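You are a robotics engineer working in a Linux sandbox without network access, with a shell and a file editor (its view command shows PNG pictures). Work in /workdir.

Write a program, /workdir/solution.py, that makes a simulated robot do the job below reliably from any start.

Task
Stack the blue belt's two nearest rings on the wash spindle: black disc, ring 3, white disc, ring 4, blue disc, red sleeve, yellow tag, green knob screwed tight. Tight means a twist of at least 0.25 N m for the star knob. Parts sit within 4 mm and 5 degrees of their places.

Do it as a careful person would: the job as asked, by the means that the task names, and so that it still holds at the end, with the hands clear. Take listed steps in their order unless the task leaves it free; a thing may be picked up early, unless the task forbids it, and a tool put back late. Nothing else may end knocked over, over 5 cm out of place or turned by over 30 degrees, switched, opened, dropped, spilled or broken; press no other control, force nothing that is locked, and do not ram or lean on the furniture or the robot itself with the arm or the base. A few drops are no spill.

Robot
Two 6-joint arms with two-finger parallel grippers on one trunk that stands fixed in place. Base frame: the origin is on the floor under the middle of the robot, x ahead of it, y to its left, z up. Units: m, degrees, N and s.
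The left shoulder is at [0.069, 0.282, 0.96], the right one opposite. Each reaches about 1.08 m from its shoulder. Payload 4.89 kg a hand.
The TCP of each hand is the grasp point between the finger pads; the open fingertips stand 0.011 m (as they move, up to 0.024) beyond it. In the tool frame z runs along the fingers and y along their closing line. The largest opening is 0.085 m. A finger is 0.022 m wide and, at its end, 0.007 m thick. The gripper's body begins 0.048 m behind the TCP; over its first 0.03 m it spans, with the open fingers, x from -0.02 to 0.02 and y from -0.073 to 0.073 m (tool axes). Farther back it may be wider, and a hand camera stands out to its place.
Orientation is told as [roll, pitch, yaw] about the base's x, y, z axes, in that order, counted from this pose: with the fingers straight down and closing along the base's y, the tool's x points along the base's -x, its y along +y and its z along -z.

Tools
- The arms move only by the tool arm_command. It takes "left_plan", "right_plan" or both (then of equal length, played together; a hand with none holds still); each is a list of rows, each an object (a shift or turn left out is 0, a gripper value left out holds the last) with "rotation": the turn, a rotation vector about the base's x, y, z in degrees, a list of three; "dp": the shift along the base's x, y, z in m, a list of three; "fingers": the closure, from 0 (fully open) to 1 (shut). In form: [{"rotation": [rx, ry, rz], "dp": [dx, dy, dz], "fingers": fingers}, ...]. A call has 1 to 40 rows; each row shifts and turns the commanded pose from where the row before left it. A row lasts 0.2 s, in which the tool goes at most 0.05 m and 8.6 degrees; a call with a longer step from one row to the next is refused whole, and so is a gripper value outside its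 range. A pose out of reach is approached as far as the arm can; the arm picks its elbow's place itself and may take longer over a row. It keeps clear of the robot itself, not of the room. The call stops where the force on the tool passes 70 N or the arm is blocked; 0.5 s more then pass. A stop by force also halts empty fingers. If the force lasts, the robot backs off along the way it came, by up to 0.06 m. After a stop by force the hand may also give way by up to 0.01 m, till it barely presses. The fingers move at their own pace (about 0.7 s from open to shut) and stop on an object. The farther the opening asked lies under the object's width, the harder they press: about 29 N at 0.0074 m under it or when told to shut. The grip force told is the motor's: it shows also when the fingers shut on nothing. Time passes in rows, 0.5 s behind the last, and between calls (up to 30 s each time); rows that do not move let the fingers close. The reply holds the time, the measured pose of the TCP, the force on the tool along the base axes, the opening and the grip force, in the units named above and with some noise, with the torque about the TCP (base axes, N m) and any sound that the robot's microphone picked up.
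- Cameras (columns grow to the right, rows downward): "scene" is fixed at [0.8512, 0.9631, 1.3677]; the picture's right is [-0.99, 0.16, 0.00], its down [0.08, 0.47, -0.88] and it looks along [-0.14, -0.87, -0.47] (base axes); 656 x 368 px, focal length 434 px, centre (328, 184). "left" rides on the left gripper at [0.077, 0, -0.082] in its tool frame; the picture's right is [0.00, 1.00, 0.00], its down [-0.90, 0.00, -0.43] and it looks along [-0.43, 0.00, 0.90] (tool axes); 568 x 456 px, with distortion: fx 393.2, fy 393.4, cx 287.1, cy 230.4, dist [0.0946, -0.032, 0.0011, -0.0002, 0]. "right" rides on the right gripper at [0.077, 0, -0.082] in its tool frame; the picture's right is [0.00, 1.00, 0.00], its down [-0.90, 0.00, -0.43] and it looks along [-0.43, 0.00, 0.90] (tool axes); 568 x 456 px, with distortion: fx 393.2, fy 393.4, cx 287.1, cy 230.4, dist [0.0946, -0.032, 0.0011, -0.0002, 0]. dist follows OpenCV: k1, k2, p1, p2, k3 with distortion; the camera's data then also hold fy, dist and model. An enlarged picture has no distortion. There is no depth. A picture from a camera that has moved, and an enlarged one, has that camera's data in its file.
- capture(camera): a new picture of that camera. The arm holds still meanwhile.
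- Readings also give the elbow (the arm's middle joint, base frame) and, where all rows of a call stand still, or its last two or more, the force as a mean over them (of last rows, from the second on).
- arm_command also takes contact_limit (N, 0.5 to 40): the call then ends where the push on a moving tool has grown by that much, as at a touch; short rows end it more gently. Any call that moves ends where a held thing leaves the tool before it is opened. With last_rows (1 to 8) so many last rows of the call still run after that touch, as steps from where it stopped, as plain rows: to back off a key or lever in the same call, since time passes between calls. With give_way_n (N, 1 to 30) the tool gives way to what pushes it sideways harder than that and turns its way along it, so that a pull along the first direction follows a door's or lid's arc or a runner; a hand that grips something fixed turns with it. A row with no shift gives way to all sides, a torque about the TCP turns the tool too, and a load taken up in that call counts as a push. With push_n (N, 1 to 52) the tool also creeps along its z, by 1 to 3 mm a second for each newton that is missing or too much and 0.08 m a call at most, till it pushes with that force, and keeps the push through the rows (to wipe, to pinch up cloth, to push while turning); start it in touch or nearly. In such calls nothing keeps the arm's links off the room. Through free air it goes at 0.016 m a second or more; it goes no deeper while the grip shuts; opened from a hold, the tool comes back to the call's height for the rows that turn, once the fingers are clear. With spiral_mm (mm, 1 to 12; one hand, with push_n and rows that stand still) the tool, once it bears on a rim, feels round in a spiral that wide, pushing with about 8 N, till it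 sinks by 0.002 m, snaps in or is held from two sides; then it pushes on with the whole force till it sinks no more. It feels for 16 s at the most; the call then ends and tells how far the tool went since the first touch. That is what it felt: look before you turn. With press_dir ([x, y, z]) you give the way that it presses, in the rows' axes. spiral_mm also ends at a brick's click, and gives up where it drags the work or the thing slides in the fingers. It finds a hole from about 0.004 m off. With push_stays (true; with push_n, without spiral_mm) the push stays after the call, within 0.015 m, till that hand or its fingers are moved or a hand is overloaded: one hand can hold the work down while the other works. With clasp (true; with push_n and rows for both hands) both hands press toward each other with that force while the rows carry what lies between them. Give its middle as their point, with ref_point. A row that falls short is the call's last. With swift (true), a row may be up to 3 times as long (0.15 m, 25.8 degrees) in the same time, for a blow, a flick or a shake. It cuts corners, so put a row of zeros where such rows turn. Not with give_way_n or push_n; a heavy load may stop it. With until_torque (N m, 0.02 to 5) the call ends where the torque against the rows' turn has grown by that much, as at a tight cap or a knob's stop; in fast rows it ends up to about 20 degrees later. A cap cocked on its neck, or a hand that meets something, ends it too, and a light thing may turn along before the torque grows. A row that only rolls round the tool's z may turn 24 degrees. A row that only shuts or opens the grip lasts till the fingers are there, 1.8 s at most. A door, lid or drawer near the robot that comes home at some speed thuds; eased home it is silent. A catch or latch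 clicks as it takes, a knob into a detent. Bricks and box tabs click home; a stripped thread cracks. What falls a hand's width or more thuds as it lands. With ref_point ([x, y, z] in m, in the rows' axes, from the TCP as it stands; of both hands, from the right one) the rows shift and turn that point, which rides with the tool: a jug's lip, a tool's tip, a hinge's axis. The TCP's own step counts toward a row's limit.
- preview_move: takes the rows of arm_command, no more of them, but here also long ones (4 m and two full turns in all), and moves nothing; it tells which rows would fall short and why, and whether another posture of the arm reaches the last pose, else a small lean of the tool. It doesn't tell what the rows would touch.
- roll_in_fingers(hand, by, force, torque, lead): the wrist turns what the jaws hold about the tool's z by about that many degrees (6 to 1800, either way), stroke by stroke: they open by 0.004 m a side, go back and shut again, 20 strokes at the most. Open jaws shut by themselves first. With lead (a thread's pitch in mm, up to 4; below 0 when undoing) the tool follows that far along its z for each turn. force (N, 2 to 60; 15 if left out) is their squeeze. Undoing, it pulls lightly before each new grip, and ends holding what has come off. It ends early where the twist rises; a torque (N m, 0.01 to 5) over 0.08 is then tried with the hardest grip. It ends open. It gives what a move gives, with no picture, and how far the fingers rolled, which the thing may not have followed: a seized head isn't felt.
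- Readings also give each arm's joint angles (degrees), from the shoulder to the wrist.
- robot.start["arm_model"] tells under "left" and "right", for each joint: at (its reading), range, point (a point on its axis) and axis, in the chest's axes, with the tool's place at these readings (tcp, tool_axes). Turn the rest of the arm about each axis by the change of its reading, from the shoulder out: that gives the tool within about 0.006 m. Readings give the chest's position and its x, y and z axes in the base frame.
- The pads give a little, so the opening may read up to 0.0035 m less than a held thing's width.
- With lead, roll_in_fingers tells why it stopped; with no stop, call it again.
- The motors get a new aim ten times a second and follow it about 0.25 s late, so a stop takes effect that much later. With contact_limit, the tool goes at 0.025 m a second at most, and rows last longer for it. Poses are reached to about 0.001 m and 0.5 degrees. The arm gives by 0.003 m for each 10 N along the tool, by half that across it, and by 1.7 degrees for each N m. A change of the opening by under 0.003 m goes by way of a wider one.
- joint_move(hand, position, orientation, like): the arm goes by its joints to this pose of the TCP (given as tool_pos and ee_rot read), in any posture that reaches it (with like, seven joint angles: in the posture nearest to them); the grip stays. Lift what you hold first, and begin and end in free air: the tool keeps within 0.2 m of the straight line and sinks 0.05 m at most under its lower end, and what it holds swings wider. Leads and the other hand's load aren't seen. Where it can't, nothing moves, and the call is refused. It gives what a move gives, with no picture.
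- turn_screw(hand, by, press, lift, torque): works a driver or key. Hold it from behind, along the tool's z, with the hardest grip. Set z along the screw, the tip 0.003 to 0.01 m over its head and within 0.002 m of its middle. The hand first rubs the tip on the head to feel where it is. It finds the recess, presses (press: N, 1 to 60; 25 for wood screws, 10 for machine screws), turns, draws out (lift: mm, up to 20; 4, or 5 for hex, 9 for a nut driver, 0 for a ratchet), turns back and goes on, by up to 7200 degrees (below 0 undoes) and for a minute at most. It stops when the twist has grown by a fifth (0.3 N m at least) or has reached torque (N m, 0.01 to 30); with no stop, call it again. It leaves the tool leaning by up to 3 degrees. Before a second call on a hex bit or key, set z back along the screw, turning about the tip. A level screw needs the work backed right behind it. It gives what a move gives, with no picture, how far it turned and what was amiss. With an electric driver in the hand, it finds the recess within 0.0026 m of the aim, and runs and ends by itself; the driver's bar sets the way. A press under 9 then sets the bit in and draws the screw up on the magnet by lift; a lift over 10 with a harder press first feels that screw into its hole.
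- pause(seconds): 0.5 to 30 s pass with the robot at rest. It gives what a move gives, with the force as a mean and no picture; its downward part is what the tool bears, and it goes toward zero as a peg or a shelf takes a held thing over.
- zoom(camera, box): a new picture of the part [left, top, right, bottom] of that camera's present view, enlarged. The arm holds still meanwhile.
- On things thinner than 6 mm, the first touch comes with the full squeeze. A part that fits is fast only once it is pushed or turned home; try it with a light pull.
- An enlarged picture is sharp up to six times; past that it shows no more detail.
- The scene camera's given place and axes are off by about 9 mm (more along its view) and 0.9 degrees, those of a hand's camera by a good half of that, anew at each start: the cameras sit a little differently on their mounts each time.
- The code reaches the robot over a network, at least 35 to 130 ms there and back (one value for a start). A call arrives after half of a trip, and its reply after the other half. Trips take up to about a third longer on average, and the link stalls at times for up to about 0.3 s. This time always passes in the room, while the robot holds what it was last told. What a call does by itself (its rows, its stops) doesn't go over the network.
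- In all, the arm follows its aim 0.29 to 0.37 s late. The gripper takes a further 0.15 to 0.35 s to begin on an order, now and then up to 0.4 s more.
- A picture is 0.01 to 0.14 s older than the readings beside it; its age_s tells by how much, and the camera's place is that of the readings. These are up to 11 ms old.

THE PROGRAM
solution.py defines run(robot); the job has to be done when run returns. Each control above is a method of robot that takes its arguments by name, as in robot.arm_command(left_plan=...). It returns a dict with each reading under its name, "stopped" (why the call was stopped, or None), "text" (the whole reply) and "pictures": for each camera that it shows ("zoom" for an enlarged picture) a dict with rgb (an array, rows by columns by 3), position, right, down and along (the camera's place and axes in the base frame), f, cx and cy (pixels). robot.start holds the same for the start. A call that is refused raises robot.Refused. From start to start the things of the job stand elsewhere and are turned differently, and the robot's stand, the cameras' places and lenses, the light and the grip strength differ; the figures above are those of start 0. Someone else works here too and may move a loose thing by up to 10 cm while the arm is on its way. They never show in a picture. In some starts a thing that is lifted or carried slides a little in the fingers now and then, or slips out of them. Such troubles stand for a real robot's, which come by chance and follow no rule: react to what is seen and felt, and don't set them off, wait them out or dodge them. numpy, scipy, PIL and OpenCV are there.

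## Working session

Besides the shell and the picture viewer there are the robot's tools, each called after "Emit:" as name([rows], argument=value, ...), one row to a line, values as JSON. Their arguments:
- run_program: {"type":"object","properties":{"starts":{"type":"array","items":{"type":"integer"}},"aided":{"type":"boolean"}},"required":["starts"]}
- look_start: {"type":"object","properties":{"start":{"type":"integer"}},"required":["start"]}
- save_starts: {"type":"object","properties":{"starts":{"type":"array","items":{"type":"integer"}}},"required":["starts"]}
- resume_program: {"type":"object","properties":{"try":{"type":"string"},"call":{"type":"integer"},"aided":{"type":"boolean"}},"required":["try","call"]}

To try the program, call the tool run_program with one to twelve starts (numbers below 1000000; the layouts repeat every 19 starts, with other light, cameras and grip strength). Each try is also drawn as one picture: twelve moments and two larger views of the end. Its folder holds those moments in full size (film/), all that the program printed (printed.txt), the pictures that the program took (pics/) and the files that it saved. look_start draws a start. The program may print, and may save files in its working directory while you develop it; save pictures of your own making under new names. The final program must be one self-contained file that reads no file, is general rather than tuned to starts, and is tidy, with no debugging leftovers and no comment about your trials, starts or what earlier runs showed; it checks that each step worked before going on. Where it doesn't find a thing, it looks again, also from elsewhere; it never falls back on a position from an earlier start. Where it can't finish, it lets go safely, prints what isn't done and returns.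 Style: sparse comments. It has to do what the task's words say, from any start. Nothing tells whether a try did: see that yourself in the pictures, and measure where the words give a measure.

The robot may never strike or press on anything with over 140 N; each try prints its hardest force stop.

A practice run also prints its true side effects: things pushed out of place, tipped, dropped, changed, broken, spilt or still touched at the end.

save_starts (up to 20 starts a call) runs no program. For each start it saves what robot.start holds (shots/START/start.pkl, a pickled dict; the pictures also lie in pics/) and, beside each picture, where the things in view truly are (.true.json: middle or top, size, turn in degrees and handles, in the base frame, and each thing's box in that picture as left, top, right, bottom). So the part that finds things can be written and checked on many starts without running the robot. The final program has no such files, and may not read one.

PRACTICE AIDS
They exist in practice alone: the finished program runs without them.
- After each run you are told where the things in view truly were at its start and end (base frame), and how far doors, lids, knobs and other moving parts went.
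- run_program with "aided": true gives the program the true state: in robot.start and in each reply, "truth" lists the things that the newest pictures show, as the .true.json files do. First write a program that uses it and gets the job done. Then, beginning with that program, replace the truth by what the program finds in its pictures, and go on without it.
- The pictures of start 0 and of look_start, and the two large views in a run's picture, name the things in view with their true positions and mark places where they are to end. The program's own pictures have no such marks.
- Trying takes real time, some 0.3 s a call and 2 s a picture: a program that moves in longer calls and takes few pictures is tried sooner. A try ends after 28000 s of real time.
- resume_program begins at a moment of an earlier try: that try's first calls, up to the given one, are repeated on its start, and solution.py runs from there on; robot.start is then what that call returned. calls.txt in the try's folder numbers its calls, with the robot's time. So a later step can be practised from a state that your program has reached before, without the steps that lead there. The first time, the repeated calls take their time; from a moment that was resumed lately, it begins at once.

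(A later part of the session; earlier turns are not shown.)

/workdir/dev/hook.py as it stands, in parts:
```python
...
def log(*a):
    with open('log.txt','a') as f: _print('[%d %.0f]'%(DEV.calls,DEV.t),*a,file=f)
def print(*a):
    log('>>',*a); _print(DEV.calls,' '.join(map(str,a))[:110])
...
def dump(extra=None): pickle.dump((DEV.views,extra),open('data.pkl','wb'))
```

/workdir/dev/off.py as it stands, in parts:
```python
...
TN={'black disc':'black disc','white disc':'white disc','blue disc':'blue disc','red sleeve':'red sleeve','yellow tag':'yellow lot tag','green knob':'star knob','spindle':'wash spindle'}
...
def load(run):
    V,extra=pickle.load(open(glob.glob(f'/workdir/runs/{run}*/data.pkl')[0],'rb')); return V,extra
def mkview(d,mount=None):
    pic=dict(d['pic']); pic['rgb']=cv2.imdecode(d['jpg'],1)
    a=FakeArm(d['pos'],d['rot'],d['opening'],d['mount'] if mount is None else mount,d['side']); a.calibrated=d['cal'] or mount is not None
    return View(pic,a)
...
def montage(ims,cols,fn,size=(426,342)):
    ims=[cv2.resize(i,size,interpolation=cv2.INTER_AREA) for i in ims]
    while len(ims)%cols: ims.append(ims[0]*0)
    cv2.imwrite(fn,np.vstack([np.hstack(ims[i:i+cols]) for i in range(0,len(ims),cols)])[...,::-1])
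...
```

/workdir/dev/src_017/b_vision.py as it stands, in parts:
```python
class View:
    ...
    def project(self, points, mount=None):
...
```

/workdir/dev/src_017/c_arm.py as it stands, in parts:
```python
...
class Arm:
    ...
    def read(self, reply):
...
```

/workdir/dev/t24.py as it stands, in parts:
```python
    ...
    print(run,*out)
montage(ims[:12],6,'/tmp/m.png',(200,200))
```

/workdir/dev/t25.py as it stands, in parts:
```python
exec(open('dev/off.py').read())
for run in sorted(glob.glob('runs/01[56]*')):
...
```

Emit:
run_program(starts=[0,1,2,4,6,8,13,17], aided=true)

```text
start 0: the program ran to its end; ended at 1350 s after 561 calls; force stops 0; side effects: ws top was dropped, not set down; picture: runs/018_start0/film.png
truly, at the start (base frame, m): wash spindle middle [0.756, -0.109, 0.874], turned 116.0 degrees; black disc middle [0.605, 0.231, 0.809], turned -125.0 degrees; white disc middle [0.688, 0.065, 0.815], turned -25.0 degrees; blue disc middle [0.738, 0.184, 0.816], turned 145.0 degrees; red sleeve middle [0.689, 0.284, 0.81], turned 128.0 degrees; yellow lot tag middle [0.673, 0.451, 0.805], turned -177.0 degrees; steel ring middle [0.938, -0.208, 0.893], turned -17.0 degrees; steel ring middle [1.045, -0.21, 0.893], turned -65.0 degrees; star knob middle [0.788, 0.357, 0.811], turned 154.0 degrees; bench scale tare button middle [0.874, 0.465, 0.819], slid to -0.0 (shut 0.0, open 0.002); steel ring middle [0.909, 0.343, 0.818], turned -90.0 degrees; gauge block drawer middle [0.753, 0.43, 0.687], slid to 0.0 (shut 0.0, open 0.36)
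truly, at the end (base frame, m): wash spindle middle [0.756, -0.109, 0.874], turned 116.0 degrees; black disc middle [0.759, 0.081, 0.809], turned -153.0 degrees; white disc middle [0.677, 0.01, 0.815], turned -31.0 degrees; blue disc middle [0.717, 0.133, 0.816], turned 131.0 degrees; red sleeve middle [0.707, 0.078, 0.81], turned 174.0 degrees; yellow lot tag middle [0.703, 0.225, 0.805], turned 168.0 degrees; steel ring middle [0.762, -0.119, 0.833], turned -12.0 degrees; steel ring middle [0.678, -0.234, 0.813], turned 79.0 degrees; star knob middle [0.785, 0.237, 0.816], turned 125.0 degrees
truly, parts that move: bench scale tare button slides from 0 (shut) to 2 (open) mm: -0 at the start, -0 to -0 on the way, -0 at the end; gauge block drawer slides from 0 (shut) to 360 (open) mm: 0 at the start, 0 to 0 on the way, 0 at the end; height gauge lever turns from 0 (shut) to 60 (open) degrees: -0 at the start, -0 to -0 on the way, -0 at the end; gauge platen slides from 0 (shut) to 55 (open) mm: -0 at the start, -0 to -0 on the way, -0 at the end; height gauge zero button slides from 0 (shut) to 4 (open) mm: -0 at the start, -0 to -0 on the way, -0 at the end; ramp roller turns from 0 (shut) to 360 (open) degrees: 0 at the start, 0 to 0 on the way, 0 at the end; ramp roller turns from 0 (shut) to 360 (open) degrees: 0 at the start, 0 to 0 on the way, 0 at the end; ramp roller turns from 0 (shut) to 360 (open) degrees: 0 at the start, 0 to 0 on the way, 0 at the end

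start 1: the program ran to its end; ended at 1332 s after 524 calls; force stops 0; side effects: ws top was dropped, not set down; ws mid was dropped, not set down; picture: runs/018_start1/film.png
truly, at the start (base frame, m): wash spindle middle [0.666, -0.019, 0.874], turned 170.0 degrees; black disc middle [0.491, 0.167, 0.809], turned -22.0 degrees; white disc middle [0.635, 0.144, 0.815], turned -82.0 degrees; blue disc middle [0.628, 0.322, 0.816], turned -95.0 degrees; red sleeve middle [0.602, 0.487, 0.81], turned 148.0 degrees; yellow lot tag middle [0.518, 0.418, 0.805], turned 68.0 degrees; steel ring middle [0.797, -0.151, 0.893], turned -19.0 degrees; steel ring middle [0.904, -0.163, 0.893], turned -69.0 degrees; star knob middle [0.539, 0.261, 0.811], turned -78.0 degrees; steel ring middle [0.759, 0.393, 0.818], turned -90.0 degrees; bench scale tare button middle [0.724, 0.515, 0.819], slid to -0.0 (shut 0.0, open 0.002); parts tray middle [0.805, 0.3, 0.809], turned -90.0 degrees; steel ring middle [0.852, 0.3, 0.818], turned -22.0 degrees; steel ring middle [0.852, 0.393, 0.818], turned -39.0 degrees; bench scale middle [0.81, 0.57, 0.809], turned -90.0 degrees; demagnetiser pulse button middle [0.968, 0.368, 0.856], slid to -0.0 (shut 0.0, open 0.004)
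truly, at the end (base frame, m): wash spindle middle [0.666, -0.019, 0.874], turned 170.0 degrees; black disc middle [0.564, 0.019, 0.809], turned -14.0 degrees; white disc middle [0.432, 0.074, 0.815], turned 80.0 degrees; blue disc middle [0.656, 0.168, 0.816], turned -144.0 degrees; red sleeve middle [0.593, 0.104, 0.81], turned 106.0 degrees; yellow lot tag middle [0.551, 0.28, 0.816], turned 14.0 degrees; steel ring middle [0.778, -0.139, 0.893], turned -15.0 degrees; steel ring middle [0.697, 0.03, 0.83], turned 54.0 degrees; star knob middle [0.543, 0.243, 0.811], turned -70.0 degrees
truly, parts that move: bench scale tare button slides from 0 (shut) to 2 (open) mm: -0 at the start, -0 to -0 on the way, -0 at the end; demagnetiser pulse button slides from 0 (shut) to 4 (open) mm: -0 at the start, -0 to -0 on the way, -0 at the end; gauge block drawer slides from 0 (shut) to 360 (open) mm: 0 at the start, 0 to 0 on the way, 0 at the end; gauge platen slides from 0 (shut) to 55 (open) mm: -0 at the start, -0 to -0 on the way, -0 at the end

start 2: the program ran to its end; ended at 1334 s after 570 calls; force stops 0; side effects: none; picture: runs/018_start2/film.png
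truly, at the start (base frame, m): wash spindle middle [0.717, -0.145, 0.874], turned 43.0 degrees; black disc middle [0.69, 0.084, 0.809], turned -142.0 degrees; white disc middle [0.805, -0.007, 0.815], turned -15.0 degrees; blue disc middle [0.734, 0.216, 0.816], turned -123.0 degrees; red sleeve middle [0.597, 0.332, 0.81], turned -170.0 degrees; yellow lot tag middle [0.606, 0.223, 0.805], turned -92.0 degrees; steel ring middle [0.901, -0.257, 0.893], turned -18.0 degrees; steel ring middle [0.995, -0.261, 0.893], turned -65.0 degrees; star knob middle [0.693, 0.349, 0.811], turned 105.0 degrees; bench scale tare button middle [0.824, 0.415, 0.819], slid to -0.0 (shut 0.0, open 0.002); steel ring middle [0.859, 0.293, 0.818], turned -90.0 degrees; bench scale middle [0.91, 0.47, 0.809], turned -90.0 degrees; steel ring middle [0.952, 0.293, 0.818], turned -39.0 degrees; parts tray middle [0.905, 0.2, 0.809], turned -90.0 degrees; steel ring middle [0.952, 0.2, 0.818], turned -22.0 degrees
truly, at the end (base frame, m): wash spindle middle [0.717, -0.145, 0.874], turned 43.0 degrees; black disc middle [0.778, -0.019, 0.809], turned -148.0 degrees; white disc middle [0.628, -0.074, 0.815], turned -29.0 degrees; blue disc middle [0.68, 0.006, 0.816], turned -162.0 degrees; yellow lot tag middle [0.71, 0.048, 0.815], turned -105.0 degrees; steel ring middle [0.74, -0.241, 0.813], turned -59.0 degrees; steel ring middle [0.822, -0.257, 0.905], turned -67.0 degrees; star knob middle [0.788, 0.329, 0.811], turned 108.0 degrees
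truly, parts that move: bench scale tare button slides from 0 (shut) to 2 (open) mm: -0 at the start, -0 to -0 on the way, -0 at the end; gauge block drawer slides from 0 (shut) to 360 (open) mm: 0 at the start, 0 to 0 on the way, 0 at the end; demagnetiser pulse button slides from 0 (shut) to 4 (open) mm: -0 at the start, -0 to -0 on the way, -0 at the end; demagnetiser switch turns from 0 (shut) to 60 (open) degrees: 0 at the start, 0 to 0 on the way, 0 at the end; gauge platen slides from 0 (shut) to 55 (open) mm: -0 at the start, -0 to -0 on the way, -0 at the end

start 4: the program ran to its end; ended at 1324 s after 553 calls; force stops 0; side effects: none; picture: runs/018_start4/film.png
truly, at the start (base frame, m): wash spindle middle [0.583, -0.071, 0.874], turned 62.0 degrees; black disc middle [0.506, 0.135, 0.809], turned -36.0 degrees; white disc middle [0.578, 0.255, 0.815], turned 8.0 degrees; blue disc middle [0.621, 0.416, 0.816], turned -179.0 degrees; red sleeve middle [0.52, 0.35, 0.81], turned -179.0 degrees; yellow lot tag middle [0.63, 0.125, 0.805], turned 170.0 degrees; steel ring middle [0.799, -0.208, 0.893], turned -16.0 degrees; steel ring middle [0.983, -0.174, 0.893], turned -60.0 degrees; star knob middle [0.482, 0.265, 0.811], turned 78.0 degrees; bench scale tare button middle [0.724, 0.465, 0.819], slid to -0.0 (shut 0.0, open 0.002); steel ring middle [0.759, 0.343, 0.818], turned -90.0 degrees; steel ring middle [0.852, 0.343, 0.818], turned -39.0 degrees; bench scale middle [0.81, 0.52, 0.809], turned -90.0 degrees; parts tray middle [0.805, 0.25, 0.809], turned -90.0 degrees; steel ring middle [0.852, 0.25, 0.818], turned -22.0 degrees; demagnetiser pulse button middle [0.968, 0.318, 0.856], slid to -0.0 (shut 0.0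, open 0.004)
truly, at the end (base frame, m): wash spindle middle [0.583, -0.071, 0.874], turned 62.0 degrees; black disc middle [0.519, 0.017, 0.809], turned -39.0 degrees; white disc middle [0.611, 0.04, 0.815], turned -24.0 degrees; blue disc middle [0.6, 0.336, 0.816], turned -180.0 degrees; red sleeve middle [0.599, 0.115, 0.81], turned 140.0 degrees; yellow lot tag middle [0.505, 0.025, 0.823], turned 169.0 degrees; steel ring middle [0.661, -0.075, 0.825], turned -16.0 degrees; steel ring middle [0.759, -0.164, 0.904], turned -60.0 degrees; star knob middle [0.489, 0.235, 0.811], turned 78.0 degrees
truly, parts that move: bench scale tare button slides from 0 (shut) to 2 (open) mm: -0 at the start, -0 to -0 on the way, -0 at the end; demagnetiser pulse button slides from 0 (shut) to 4 (open) mm: -0 at the start, -0 to -0 on the way, -0 at the end; gauge block drawer slides from 0 (shut) to 360 (open) mm: 0 at the start, 0 to 0 on the way, 0 at the end; demagnetiser switch turns from 0 (shut) to 60 (open) degrees: 0 at the start, 0 to 0 on the way, 0 at the end

start 6: the program ran to its end; ended at 1401 s after 617 calls; force stops 0; side effects: ws knob on the floor; picture: runs/018_start6/film.png
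truly, at the start (base frame, m): wash spindle middle [0.688, -0.264, 0.874], turned 2.0 degrees; black disc middle [0.612, 0.33, 0.809], turned 71.0 degrees; white disc middle [0.65, -0.001, 0.815], turned -110.0 degrees; blue disc middle [0.725, 0.272, 0.816], turned 14.0 degrees; red sleeve middle [0.606, 0.206, 0.81], turned 119.0 degrees; yellow lot tag middle [0.744, 0.013, 0.805], turned 139.0 degrees; steel ring middle [0.907, -0.31, 0.893], turned -20.0 degrees; steel ring middle [0.995, -0.311, 0.893], turned -65.0 degrees; star knob middle [0.638, 0.137, 0.811], turned -62.0 degrees; steel ring middle [0.859, 0.243, 0.818], turned -90.0 degrees; parts tray middle [0.905, 0.15, 0.809], turned -90.0 degrees
truly, at the end (base frame, m): wash spindle middle [0.688, -0.264, 0.874], turned 2.0 degrees; black disc middle [0.647, 0.068, 0.809], turned 53.0 degrees; white disc middle [0.647, -0.054, 0.815], turned -117.0 degrees; blue disc middle [0.718, -0.046, 0.816], turned 1.0 degrees; red sleeve middle [0.627, -0.152, 0.813], turned 174.0 degrees; yellow lot tag middle [0.67, -0.16, 0.805], turned 81.0 degrees; steel ring middle [0.869, -0.307, 0.893], turned -23.0 degrees; steel ring middle [0.877, -0.343, 0.914], turned -50.0 degrees
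truly, parts that move: bench scale tare button slides from 0 (shut) to 2 (open) mm: -0 at the start, -0 to -0 on the way, -0 at the end; gauge block drawer slides from 0 (shut) to 360 (open) mm: 0 at the start, 0 to 0 on the way, 0 at the end; height gauge zero button slides from 0 (shut) to 4 (open) mm: -0 at the start, -0 to -0 on the way, -0 at the end; gauge platen slides from 0 (shut) to 55 (open) mm: -0 at the start, -0 to -0 on the way, -0 at the end; height gauge lever turns from 0 (shut) to 60 (open) degrees: -0 at the start, -0 to -0 on the way, -0 at the end; demagnetiser pulse button slides from 0 (shut) to 4 (open) mm: -0 at the start, -0 to -0 on the way, -0 at the end

start 8: the program ran to its end; ended at 1369 s after 564 calls; force stops 0; side effects: none; picture: runs/018_start8/film.png
truly, at the start (base frame, m): wash spindle middle [0.678, -0.097, 0.874], turned 76.0 degrees; black disc middle [0.51, -0.017, 0.809], turned -85.0 degrees; white disc middle [0.585, 0.103, 0.815], turned -80.0 degrees; blue disc middle [0.557, 0.225, 0.816], turned -74.0 degrees; red sleeve middle [0.602, 0.381, 0.81], turned 13.0 degrees; yellow lot tag middle [0.467, 0.301, 0.805], turned -177.0 degrees; steel ring middle [0.807, -0.26, 0.893], turned -20.0 degrees; steel ring middle [0.913, -0.262, 0.893], turned -65.0 degrees; star knob middle [0.643, 0.279, 0.811], turned 116.0 degrees; bench scale tare button middle [0.724, 0.415, 0.819], slid to -0.0 (shut 0.0, open 0.002); steel ring middle [0.759, 0.293, 0.818], turned -90.0 degrees
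truly, at the end (base frame, m): wash spindle middle [0.678, -0.097, 0.874], turned 76.0 degrees; black disc middle [0.532, -0.068, 0.809], turned -80.0 degrees; white disc middle [0.754, -0.002, 0.829], turned -48.0 degrees; blue disc middle [0.546, 0.075, 0.816], turned -53.0 degrees; red sleeve middle [0.613, 0.218, 0.81], turned 13.0 degrees; yellow lot tag middle [0.616, 0.034, 0.805], turned 170.0 degrees; steel ring middle [0.601, -0.033, 0.813], turned -139.0 degrees; steel ring middle [0.693, -0.014, 0.825], turned -27.0 degrees; star knob middle [0.633, 0.09, 0.811], turned -133.0 degrees
truly, parts that move: bench scale tare button slides from 0 (shut) to 2 (open) mm: -0 at the start, -0 to -0 on the way, -0 at the end; gauge block drawer slides from 0 (shut) to 360 (open) mm: 0 at the start, 0 to 0 on the way, 0 at the end; demagnetiser pulse button slides from 0 (shut) to 4 (open) mm: -0 at the start, -0 to -0 on the way, -0 at the end; gauge platen slides from 0 (shut) to 55 (open) mm: -0 at the start, -0 to -0 on the way, -0 at the end; demagnetiser switch turns from 0 (shut) to 60 (open) degrees: 0 at the start, 0 to 0 on the way, 0 at the end

start 13: the program ran to its end; ended at 1271 s after 590 calls; force stops 0; side effects: none; picture: runs/018_start13/film.png
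truly, at the start (base frame, m): wash spindle middle [0.534, -0.158, 0.874], turned 56.0 degrees; black disc middle [0.436, 0.043, 0.809], turned 42.0 degrees; white disc middle [0.55, 0.037, 0.815], turned -36.0 degrees; blue disc middle [0.605, 0.195, 0.816], turned -99.0 degrees; red sleeve middle [0.528, 0.215, 0.81], turned 176.0 degrees; yellow lot tag middle [0.453, 0.226, 0.805], turned -66.0 degrees; steel ring middle [0.759, -0.299, 0.893], turned 10.0 degrees; steel ring middle [0.882, -0.31, 0.893], turned 112.0 degrees; star knob middle [0.462, 0.334, 0.811], turned 40.0 degrees; steel ring middle [0.709, 0.243, 0.818], turned -90.0 degrees; bench scale tare button middle [0.674, 0.365, 0.819], slid to -0.0 (shut 0.0, open 0.002); parts tray middle [0.755, 0.15, 0.809], turned -90.0 degrees; steel ring middle [0.802, 0.15, 0.818], turned -22.0 degrees; steel ring middle [0.802, 0.243, 0.818], turned -39.0 degrees
truly, at the end (base frame, m): wash spindle middle [0.495, -0.241, 0.874], turned 55.0 degrees; black disc middle [0.45, -0.044, 0.809], turned 59.0 degrees; white disc middle [0.65, -0.224, 0.815], turned 67.0 degrees; blue disc middle [0.5, -0.135, 0.819], turned -159.0 degrees; red sleeve middle [0.505, 0.264, 0.81], turned 56.0 degrees; yellow lot tag middle [0.585, -0.175, 0.805], turned -145.0 degrees; steel ring middle [0.548, -0.283, 0.826], turned 143.0 degrees; steel ring middle [0.552, -0.367, 0.813], turned 49.0 degrees; star knob middle [0.479, 0.211, 0.816], turned -2.0 degrees
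truly, parts that move: bench scale tare button slides from 0 (shut) to 2 (open) mm: -0 at the start, -0 to -0 on the way, -0 at the end; gauge block drawer slides from 0 (shut) to 360 (open) mm: 0 at the start, 0 to 0 on the way, 0 at the end; demagnetiser pulse button slides from 0 (shut) to 4 (open) mm: -0 at the start, -0 to -0 on the way, -0 at the end; gauge platen slides from 0 (shut) to 55 (open) mm: -0 at the start, -0 to -0 on the way, -0 at the end

start 17: the program ran to its end; ended at 1343 s after 591 calls; force stops 0; side effects: none; picture: runs/018_start17/film.png
truly, at the start (base frame, m): wash spindle middle [0.74, -0.242, 0.874], turned 32.0 degrees; black disc middle [0.651, -0.106, 0.809], turned -112.0 degrees; white disc middle [0.79, -0.089, 0.815], turned 110.0 degrees; blue disc middle [0.684, 0.148, 0.816], turned -60.0 degrees; red sleeve middle [0.814, 0.125, 0.81], turned 126.0 degrees; yellow lot tag middle [0.68, 0.299, 0.805], turned -106.0 degrees; steel ring middle [0.961, -0.339, 0.893], turned 2.0 degrees; steel ring middle [1.11, -0.384, 0.893], turned 5.0 degrees; star knob middle [0.798, 0.302, 0.811], turned -169.0 degrees; bench scale tare button middle [0.874, 0.315, 0.819], slid to -0.0 (shut 0.0, open 0.002); steel ring middle [0.909, 0.193, 0.818], turned -90.0 degrees; gauge block drawer middle [0.753, 0.28, 0.687], slid to 0.0 (shut 0.0, open 0.36); bench scale middle [0.96, 0.37, 0.809], turned -90.0 degrees; steel ring middle [1.002, 0.193, 0.818], turned -39.0 degrees; parts tray middle [0.955, 0.1, 0.809], turned -90.0 degrees
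truly, at the end (base frame, m): wash spindle middle [0.74, -0.242, 0.874], turned 32.0 degrees; black disc middle [0.688, -0.144, 0.809], turned -137.0 degrees; white disc middle [0.755, -0.139, 0.815], turned 122.0 degrees; blue disc middle [0.705, 0.051, 0.816], turned -67.0 degrees; red sleeve middle [0.799, 0.029, 0.813], turned 29.0 degrees; yellow lot tag middle [0.727, -0.008, 0.805], turned -113.0 degrees; steel ring middle [0.893, -0.34, 0.901], turned 2.0 degrees; steel ring middle [0.742, -0.364, 0.813], turned -171.0 degrees; star knob middle [0.766, 0.244, 0.811], turned 125.0 degrees
truly, parts that move: bench scale tare button slides from 0 (shut) to 2 (open) mm: -0 at the start, -0 to -0 on the way, -0 at the end; gauge block drawer slides from 0 (shut) to 360 (open) mm: 0 at the start, 0 to 0 on the way, 0 at the end; demagnetiser pulse button slides from 0 (shut) to 4 (open) mm: -0 at the start, -0 to -0 on the way, -0 at the end; height gauge zero button slides from 0 (shut) to 4 (open) mm: -0 at the start, -0 to -0 on the way, -0 at the end; ramp roller turns from 0 (shut) to 360 (open) degrees: 0 at the start, 0 to 0 on the way, 0 at the end; ramp roller turns from 0 (shut) to 360 (open) degrees: 0 at the start, 0 to 0 on the way, 0 at the end; ramp roller turns from 0 (shut) to 360 (open) degrees: 0 at the start, 0 to 0 on the way, 0 at the end; ramp roller turns from 0 (shut) to 360 (open) degrees: 0 at the start, 0 to 0 on the way, 0 at the end
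```

```bash
cd /workdir; python3 - <<'E'
import glob,re,collections
rows=[]
for f in sorted(glob.glob('runs/018_*/log.txt')):
    L=open(f).read().split('\n'); drop=None; n=collections.Counter()
    for l in L:
        if 'DROP' in l: drop=l
        if 'RESULT' in l:
            name=re.search(r'RESULT (\w+ \w+)',l).group(1); n[name]+=1
            rows.append((f.split('start')[1].split('/')[0],name,n[name],drop and re.sub(r'.*row','row',drop),l)); drop=None
st=collections.defaultdict(lambda:[0,0])
for s,name,k,d,l in rows:
    t=re.search(r'tilt (\S+)',l); bad='LOST' in l or 'retry' in l or (t and t.group(1)!='None' and float(t.group(1))>4)
    if d: st[name][0]+=1; st[name][1]+=bool(bad)
    if bad: print(s,k,d,'|',re.sub(r'.*RESULT ','',l).replace('was not found again','')[:170])
print(dict(st))
E
```

```text
0 1 row 15 h 65 moved [160.3, -217.4] | black disc LOST the black disc  ['(0.21, [0.75, 0.081, 0.818], 16)']
0 1 row 15 h 189 moved [-247.5, 126.4] | ring 3 LOST the ring 3  ['(0.11, [1.045, -0.21, 0.893], 0)', '(0.2, [0.762, -0.119, 0.833], 0)']
0 1 row 13 h 48 moved [11.0, -259.8] | red sleeve found err [0.9, 0.6, -0.7] tilt 180 z 799.3
0 2 row 11 h 171 moved [-4.9, -89.2] | red sleeve found err [0.3, 0.0, -0.7] tilt 180 z 799.3
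0 2 row 16 h 184 moved [-23.2, -155.4] | green knob LOST the green knob  ['(0.08, [0.785, 0.237, 0.816], 50)']
0 3 row 10 h 169 moved [-45.2, 40.8] | ring 4 found err [1.2, 0.1, -0.7] tilt 180 z 799.3
1 1 row 8 h 140 moved [-23.1, -69.8] | white disc found err [-0.8, -0.3, -3.7] tilt 7 z 799.3
1 1 row 16 h 189 moved [-253.3, 142.8] | ring 4 LOST the ring 4  ['(0.12, [0.789, -0.145, 0.893], 0)', '(0.28, [0.697, 0.03, 0.83], 151)']
1 1 row 15 h 183 moved [-13.8, -174.7] | blue disc found err [0.4, 0.3, -4.0] tilt 6 z 799.3
1 2 None | white disc found err [-0.5, -2.0, -3.7] tilt 7 z 799.3
1 3 row 16 h 183 moved [-79.0, -138.6] | white disc found err [0.6, 0.9, -0.7] tilt 180 z 799.3
1 3 row 11 h 108 moved [124.7, -134.4] | yellow tag found err [1.6, 2.2, -11.7] tilt 31 z 799.3
13 1 row 11 h 167 moved [-168.0, 2.9] | ring 3 found err [-6.4, 3.5, -14.0] tilt 160 z 799.0
13 1 row 13 h 199 moved [-4.8, -94.4] | red sleeve found err [-0.3, 0.6, -1.0] tilt 180 z 799.0
13 1 row 14 h 64 moved [33.1, -277.0] | yellow tag found err [0.8, 3.1, -10.0] tilt 24 z 799.0
13 2 row 13 h 125 moved [82.6, -134.3] | white disc found err [0.4, -0.8, -1.0] tilt 180 z 799.0
13 2 row 15 h 167 moved [-268.4, -29.1] | ring 4 LOST the ring 4  ['(0.18, [0.615, -0.338, 0.813], 0)', '(0.25, [0.548, -0.283, 0.826], 160)']
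13 2 row 14 h 65 moved [31.8, -269.6] | blue disc found err [-6.3, -3.9, -13.3] tilt 44 z 799.0
13 2 row 6 h 153 moved [0.3, 0.7] | red sleeve found err [0.2, 0.4, -1.0] tilt 180 z 799.0
13 3 row 16 h 199 moved [48.5, -146.5] | black disc found err [1.3, 1.7, -6.0] tilt 9 z 799.0
13 3 row 7 h 134 moved [-81.9, 6.4] | blue disc found err [1.0, 2.0, -4.3] tilt 8 z 799.0
13 3 row 7 h 168 moved [-0.6, -0.6] | green knob found err [-2.0, 0.4, -6.0] tilt 50 z 799.0
17 1 row 7 h 115 moved [-153.3, -7.3] | ring 3 found err [4.0, -1.9, -9.0] tilt 13 z 879.0
17 1 row 16 h 129 moved [-315.5, 29.3] | ring 4 found err [2.1, -1.8, -1.0] tilt 180 z 799.0
17 1 row 8 h 34 moved [-55.3, -133.2] | red sleeve LOST the red sleeve  ['(0.1, [0.799, 0.029, 0.813], 90)']
17 1 row 16 h 48 moved [24.0, -336.0] | yellow tag found err [3.2, 1.1, -10.0] tilt 24 z 799.0
17 2 None | ring 3 found err [6.9, -1.3, -9.0] tilt 12 z 879.0
17 2 row 6 h 150 moved [-21.9, -3.3] | white disc LOST the white disc  ['(0.05, [0.744, -0.141, 0.825], 26)']
17 2 row 6 h 109 moved [76.6, 43.1] | ring 4 found err [1.4, -0.7, -1.0] tilt 180 z 799.0
17 2 row 5 h 49 moved [4.0, -107.0] | blue disc found err [1.3, 3.3, -8.2] tilt 17 z 799.0
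17 2 row 7 h 140 moved [-11.8, -55.2] | green knob found err [1.8, -1.4, -1.0] tilt 180 z 799.0
17 3 None | ring 3 found err [7.8, -1.3, -9.0] tilt 12 z 879.0
17 3 row 7 h 116 moved [50.1, 35.1] | ring 4 found err [0.8, -0.9, -1.0] tilt 180 z 799.0
2 1 row 14 h 143 moved [-257.5, 26.6] | ring 3 found err [0.0, -1.8, -11.6] tilt 18 z 799.4
2 1 row 12 h 114 moved [-249.3, 7.1] | ring 4 LOST the ring 4  ['(0.17, [0.822, -0.257, 0.905], 18)', '(0.29, [0.706, -0.237, 0.824], 18)']
2 2 row 9 h 117 moved [64.1, -94.6] | black disc LOST the black disc  ['(0.11, [0.776, -0.02, 0.818], 16)']
2 2 row 8 h 169 moved [-0.1, -17.8] | ring 3 found err [-1.1, -0.1, -0.5] tilt 180 z 799.5
2 2 row 15 h 129 moved [27.2, -230.7] | red sleeve LOST the red sleeve  ['(0.24, [0.681, -0.054, 0.813], 90)']
2 2 row 10 h 65 moved [105.8, -149.2] | yellow tag found err [0.1, 1.0, -10.5] tilt 27 z 799.5
4 2 row 14 h 189 moved [-177.5, 154.7] | ring 3 found err [2.5, 3.4, -12.7] tilt 19 z 799.3
4 2 row 12 h 130 moved [-237.9, -3.5] | ring 4 found err [2.4, -0.5, -11.7] tilt 17 z 879.3
4 3 None | ring 3 found err [-1.4, -1.1, -12.7] tilt 19 z 799.3
6 1 row 15 h 50 moved [34.3, -299.9] | black disc found err [1.1, -3.8, -11.6] tilt 20 z 799.4
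6 1 row 10 h 127 moved [-205.2, -37.6] | ring 4 LOST the ring 4  ['(0.12, [0.875, -0.343, 0.914], 38)', '(0.13, [0.869, -0.307, 0.893], 0)']
6 1 row 16 h 50 moved [61.9, -306.3] | red sleeve LOST the red sleeve  ['(0.36, [0.633, -0.153, 0.813], 90)']
6 2 row 14 h 199 moved [4.2, -112.8] | black disc found err [1.2, 1.1, -9.6] tilt 16 z 799.4
6 3 row 12 h 199 moved [6.5, -77.2] | green knob LOST the green knob  ['(1.79, [-1.118, 0.477, 0.011], 0)']
8 1 row 10 h 189 moved [-132.3, 106.2] | ring 3 found err [0.8, -1.4, -1.0] tilt 180 z 799.0
8 1 row 14 h 190 moved [-220.4, 126.8] | ring 4 LOST the ring 4  ['(0.33, [0.693, -0.014, 0.825], 19)', '(0.34, [0.571, -0.234, 0.813], 180)']
8 1 row 14 h 199 moved [19.0, -105.7] | green knob found err [-0.2, 0.3, -1.0] tilt 180 z 799.0
8 2 row 14 h 169 moved [-2.5, 155.6] | ring 3 found err [1.0, 0.6, -7.0] tilt 180 z 799.0
8 2 row 11 h 168 moved [150.7, -30.1] | white disc LOST the white disc  ['(0.18, [0.754, -0.002, 0.829], 55)']
8 2 row 11 h 197 moved [9.6, -57.7] | green knob found err [-0.3, -0.2, -1.0] tilt 180 z 799.0
8 3 row 8 h 65 moved [111.9, 62.9] | ring 3 found err [0.4, -0.1, -1.0] tilt 180 z 799.0
{'black disc': [18, 5], 'ring 3': [14, 9], 'white disc': [19, 5], 'ring 4': [14, 10], 'blue disc': [20, 4], 'red sleeve': [17, 7], 'yellow tag': [16, 4], 'green knob': [18, 6]}
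```

```bash
cd /workdir; cat > dev/t26.py <<'E'
exec(open('dev/off.py').read())
import re
cases=[]
for run in sorted(glob.glob('runs/018*')):
    V,ex=pickle.load(open(run+'/data.pkl','rb')); start=None
    for l in open(run+'/log.txt'):
        c=int(l[1:].split()[0])
        if 'DROP' in l: start=c
        if 'RESULT' in l and start:
            name=re.search(r'RESULT (\w+ \w+)',l).group(1)
            vs=[d for d in V if start<d['call']<=c and d['tag']=='recover '+name][:8]
            cases.append(dict(run=run[9:],name=name,views=vs,line=l.strip(),bench=ex['bench'],belt=ex['belt'])); start=None
pickle.dump(cases,open('dev/drops.pkl','wb')); print(len(cases)); print(cases[0]['views'][-1]['truth'][:2])
ims=[]
for c in cases:
    tn=TN.get(c['name'],'steel ring')
    best=None
    for d in c['views'][1:]:
        for x in d['truth']:
            if x['name']==tn and 10<x.get('tilt',0)<170:
                v=mkview(d); p=v.project(np.array([x['centre']]))[0]; e=np.hypot(*(p-[284,200]))
                if best is None or e<best[0]: best=(e,v,p,x)
    if best:
        e,v,p,x=best; im=cv2.getRectSubPix(v.rgb,(150,150),tuple(map(float,p))); im=cv2.resize(im,(200,200))
        cv2.putText(im,'%s %s %d'%(c['run'][5:],c['name'],x['tilt']),(2,12),0,.42,(255,0,255)); ims.append(im)
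montage(ims,8,'/tmp/m.png',(180,180))
E
python3 dev/t26.py
```

```text
136
[{'name': 'wash spindle', 'centre': [0.756, -0.109, 0.874], 'size': [0.12, 0.09, 0.149], 'yaw': 116.0, 'tilt': 0, 'foot_top_z': [0.8, 0.949]}, {'name': 'black disc', 'centre': [0.75, 0.081, 0.818], 'size': [0.07, 0.07, 0.018], 'yaw': -145.0, 'tilt': 16, 'foot_top_z': [0.797, 0.839]}]
```

View /tmp/m.png

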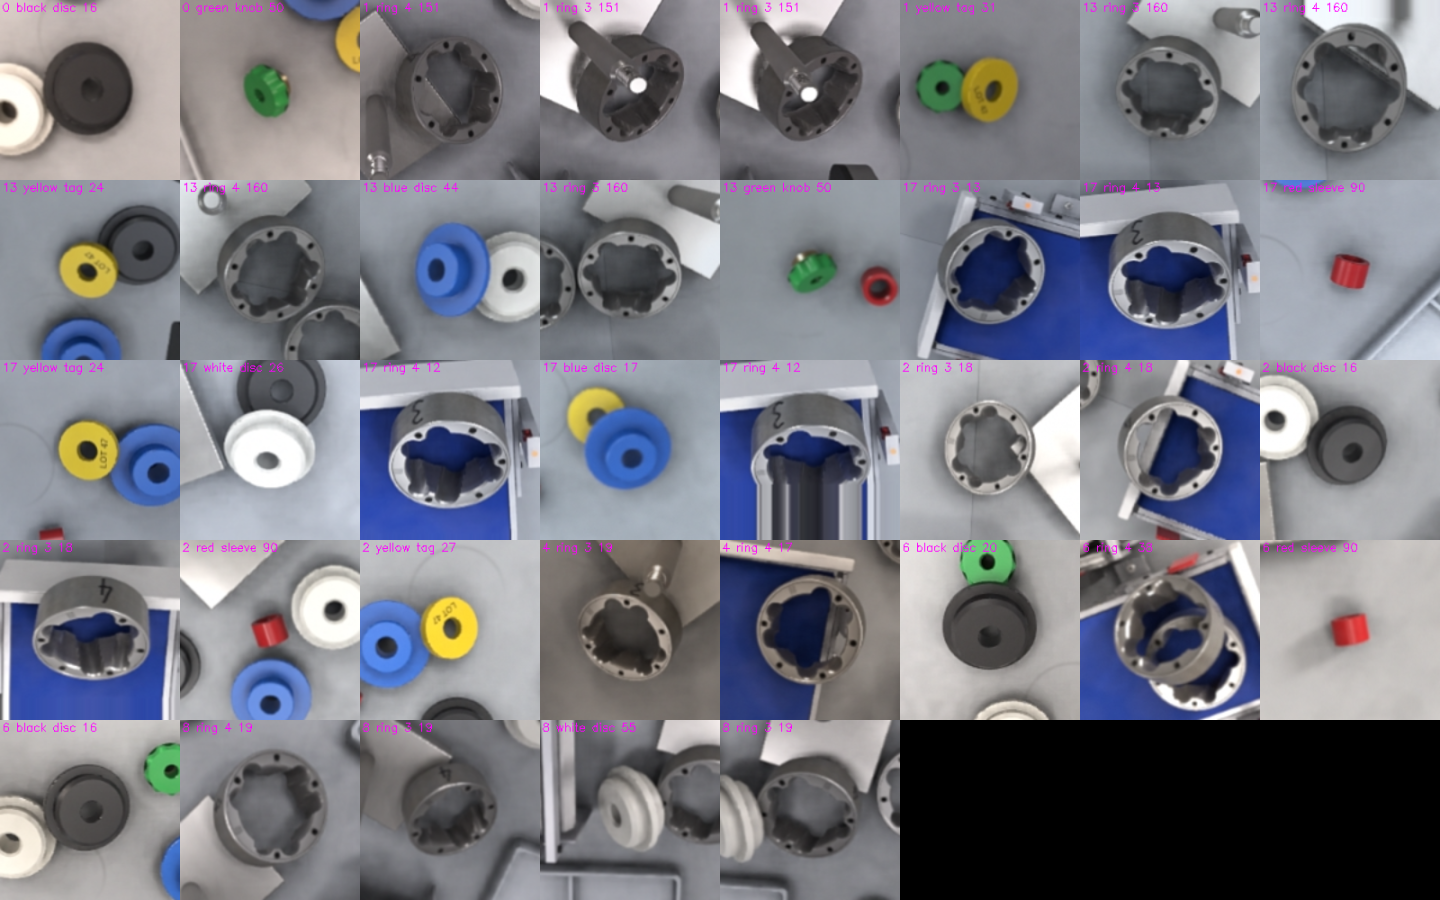

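```bash
cd /workdir; ls; ls dev src runs | head -120; wc -l src/*.py; cat dev/build.sh
```

```text
dev
layouts.txt
pics
runs
shots
solution.py
src
start0
dev:
base.py
build.sh
collect.py
drops.pkl
gripview.py
hook.py
kin.py
m1.py
m2.py
m3.py
m4.py
m5.py
mont.py
off.py
rims.py
src_016
src_017
sum.sh
t1.py
t10.py
t11.py
t12.py
t13.py
t14.py
t2.py
t20.py
t21.py
t22.py
t23.py
t24.py
t25.py
t26.py
t3.py
t5.py
t6.py
t7.py
t8.py
t9.py
vis0.py
x1.py
x2.py
x3.py

runs:
002_start0
003_start8
004_start8
005_start8
006_start8
007_start2
008_start1
009_start0
010_start13
010_start18
011_start0
012_start10
012_start13
012_start18
012_start3
013_start13
014_start13
015_start1
015_start12
015_start17
015_start18
015_start2
015_start4
015_start7
015_start8
016_start11
016_start14
016_start15
016_start16
016_start19
016_start22
016_start29
016_start32
016_start37
016_start5
016_start6
016_start9
017_start19
017_start20
017_start21
017_start22
017_start23
017_start24
017_start25
017_start26
017_start27
017_start28
017_start30
017_start9
018_start0
018_start1
018_start13
018_start17
018_start2
018_start4
018_start6
018_start8

src:
a_shapes.py
b_vision.py
c_arm.py
d_reading.py
e_cell.py
f_survey.py
g_job.py
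  182 src/a_shapes.py
  221 src/b_vision.py
  152 src/c_arm.py
   70 src/d_reading.py
  131 src/e_cell.py
  196 src/f_survey.py
  334 src/g_job.py
 1286 total
#!/bin/bash
# build.sh [extra dev files...]
cd /workdir; python3 - "$@" <<'P'
import glob,sys
s='\n\n'.join(open(f).read() for f in sorted(glob.glob('src/[a-y]_*.py')))
for f in sys.argv[1:]: s+=open(f).read()
compile(s,'solution.py','exec'); open('solution.py','w').write(s)
P
```

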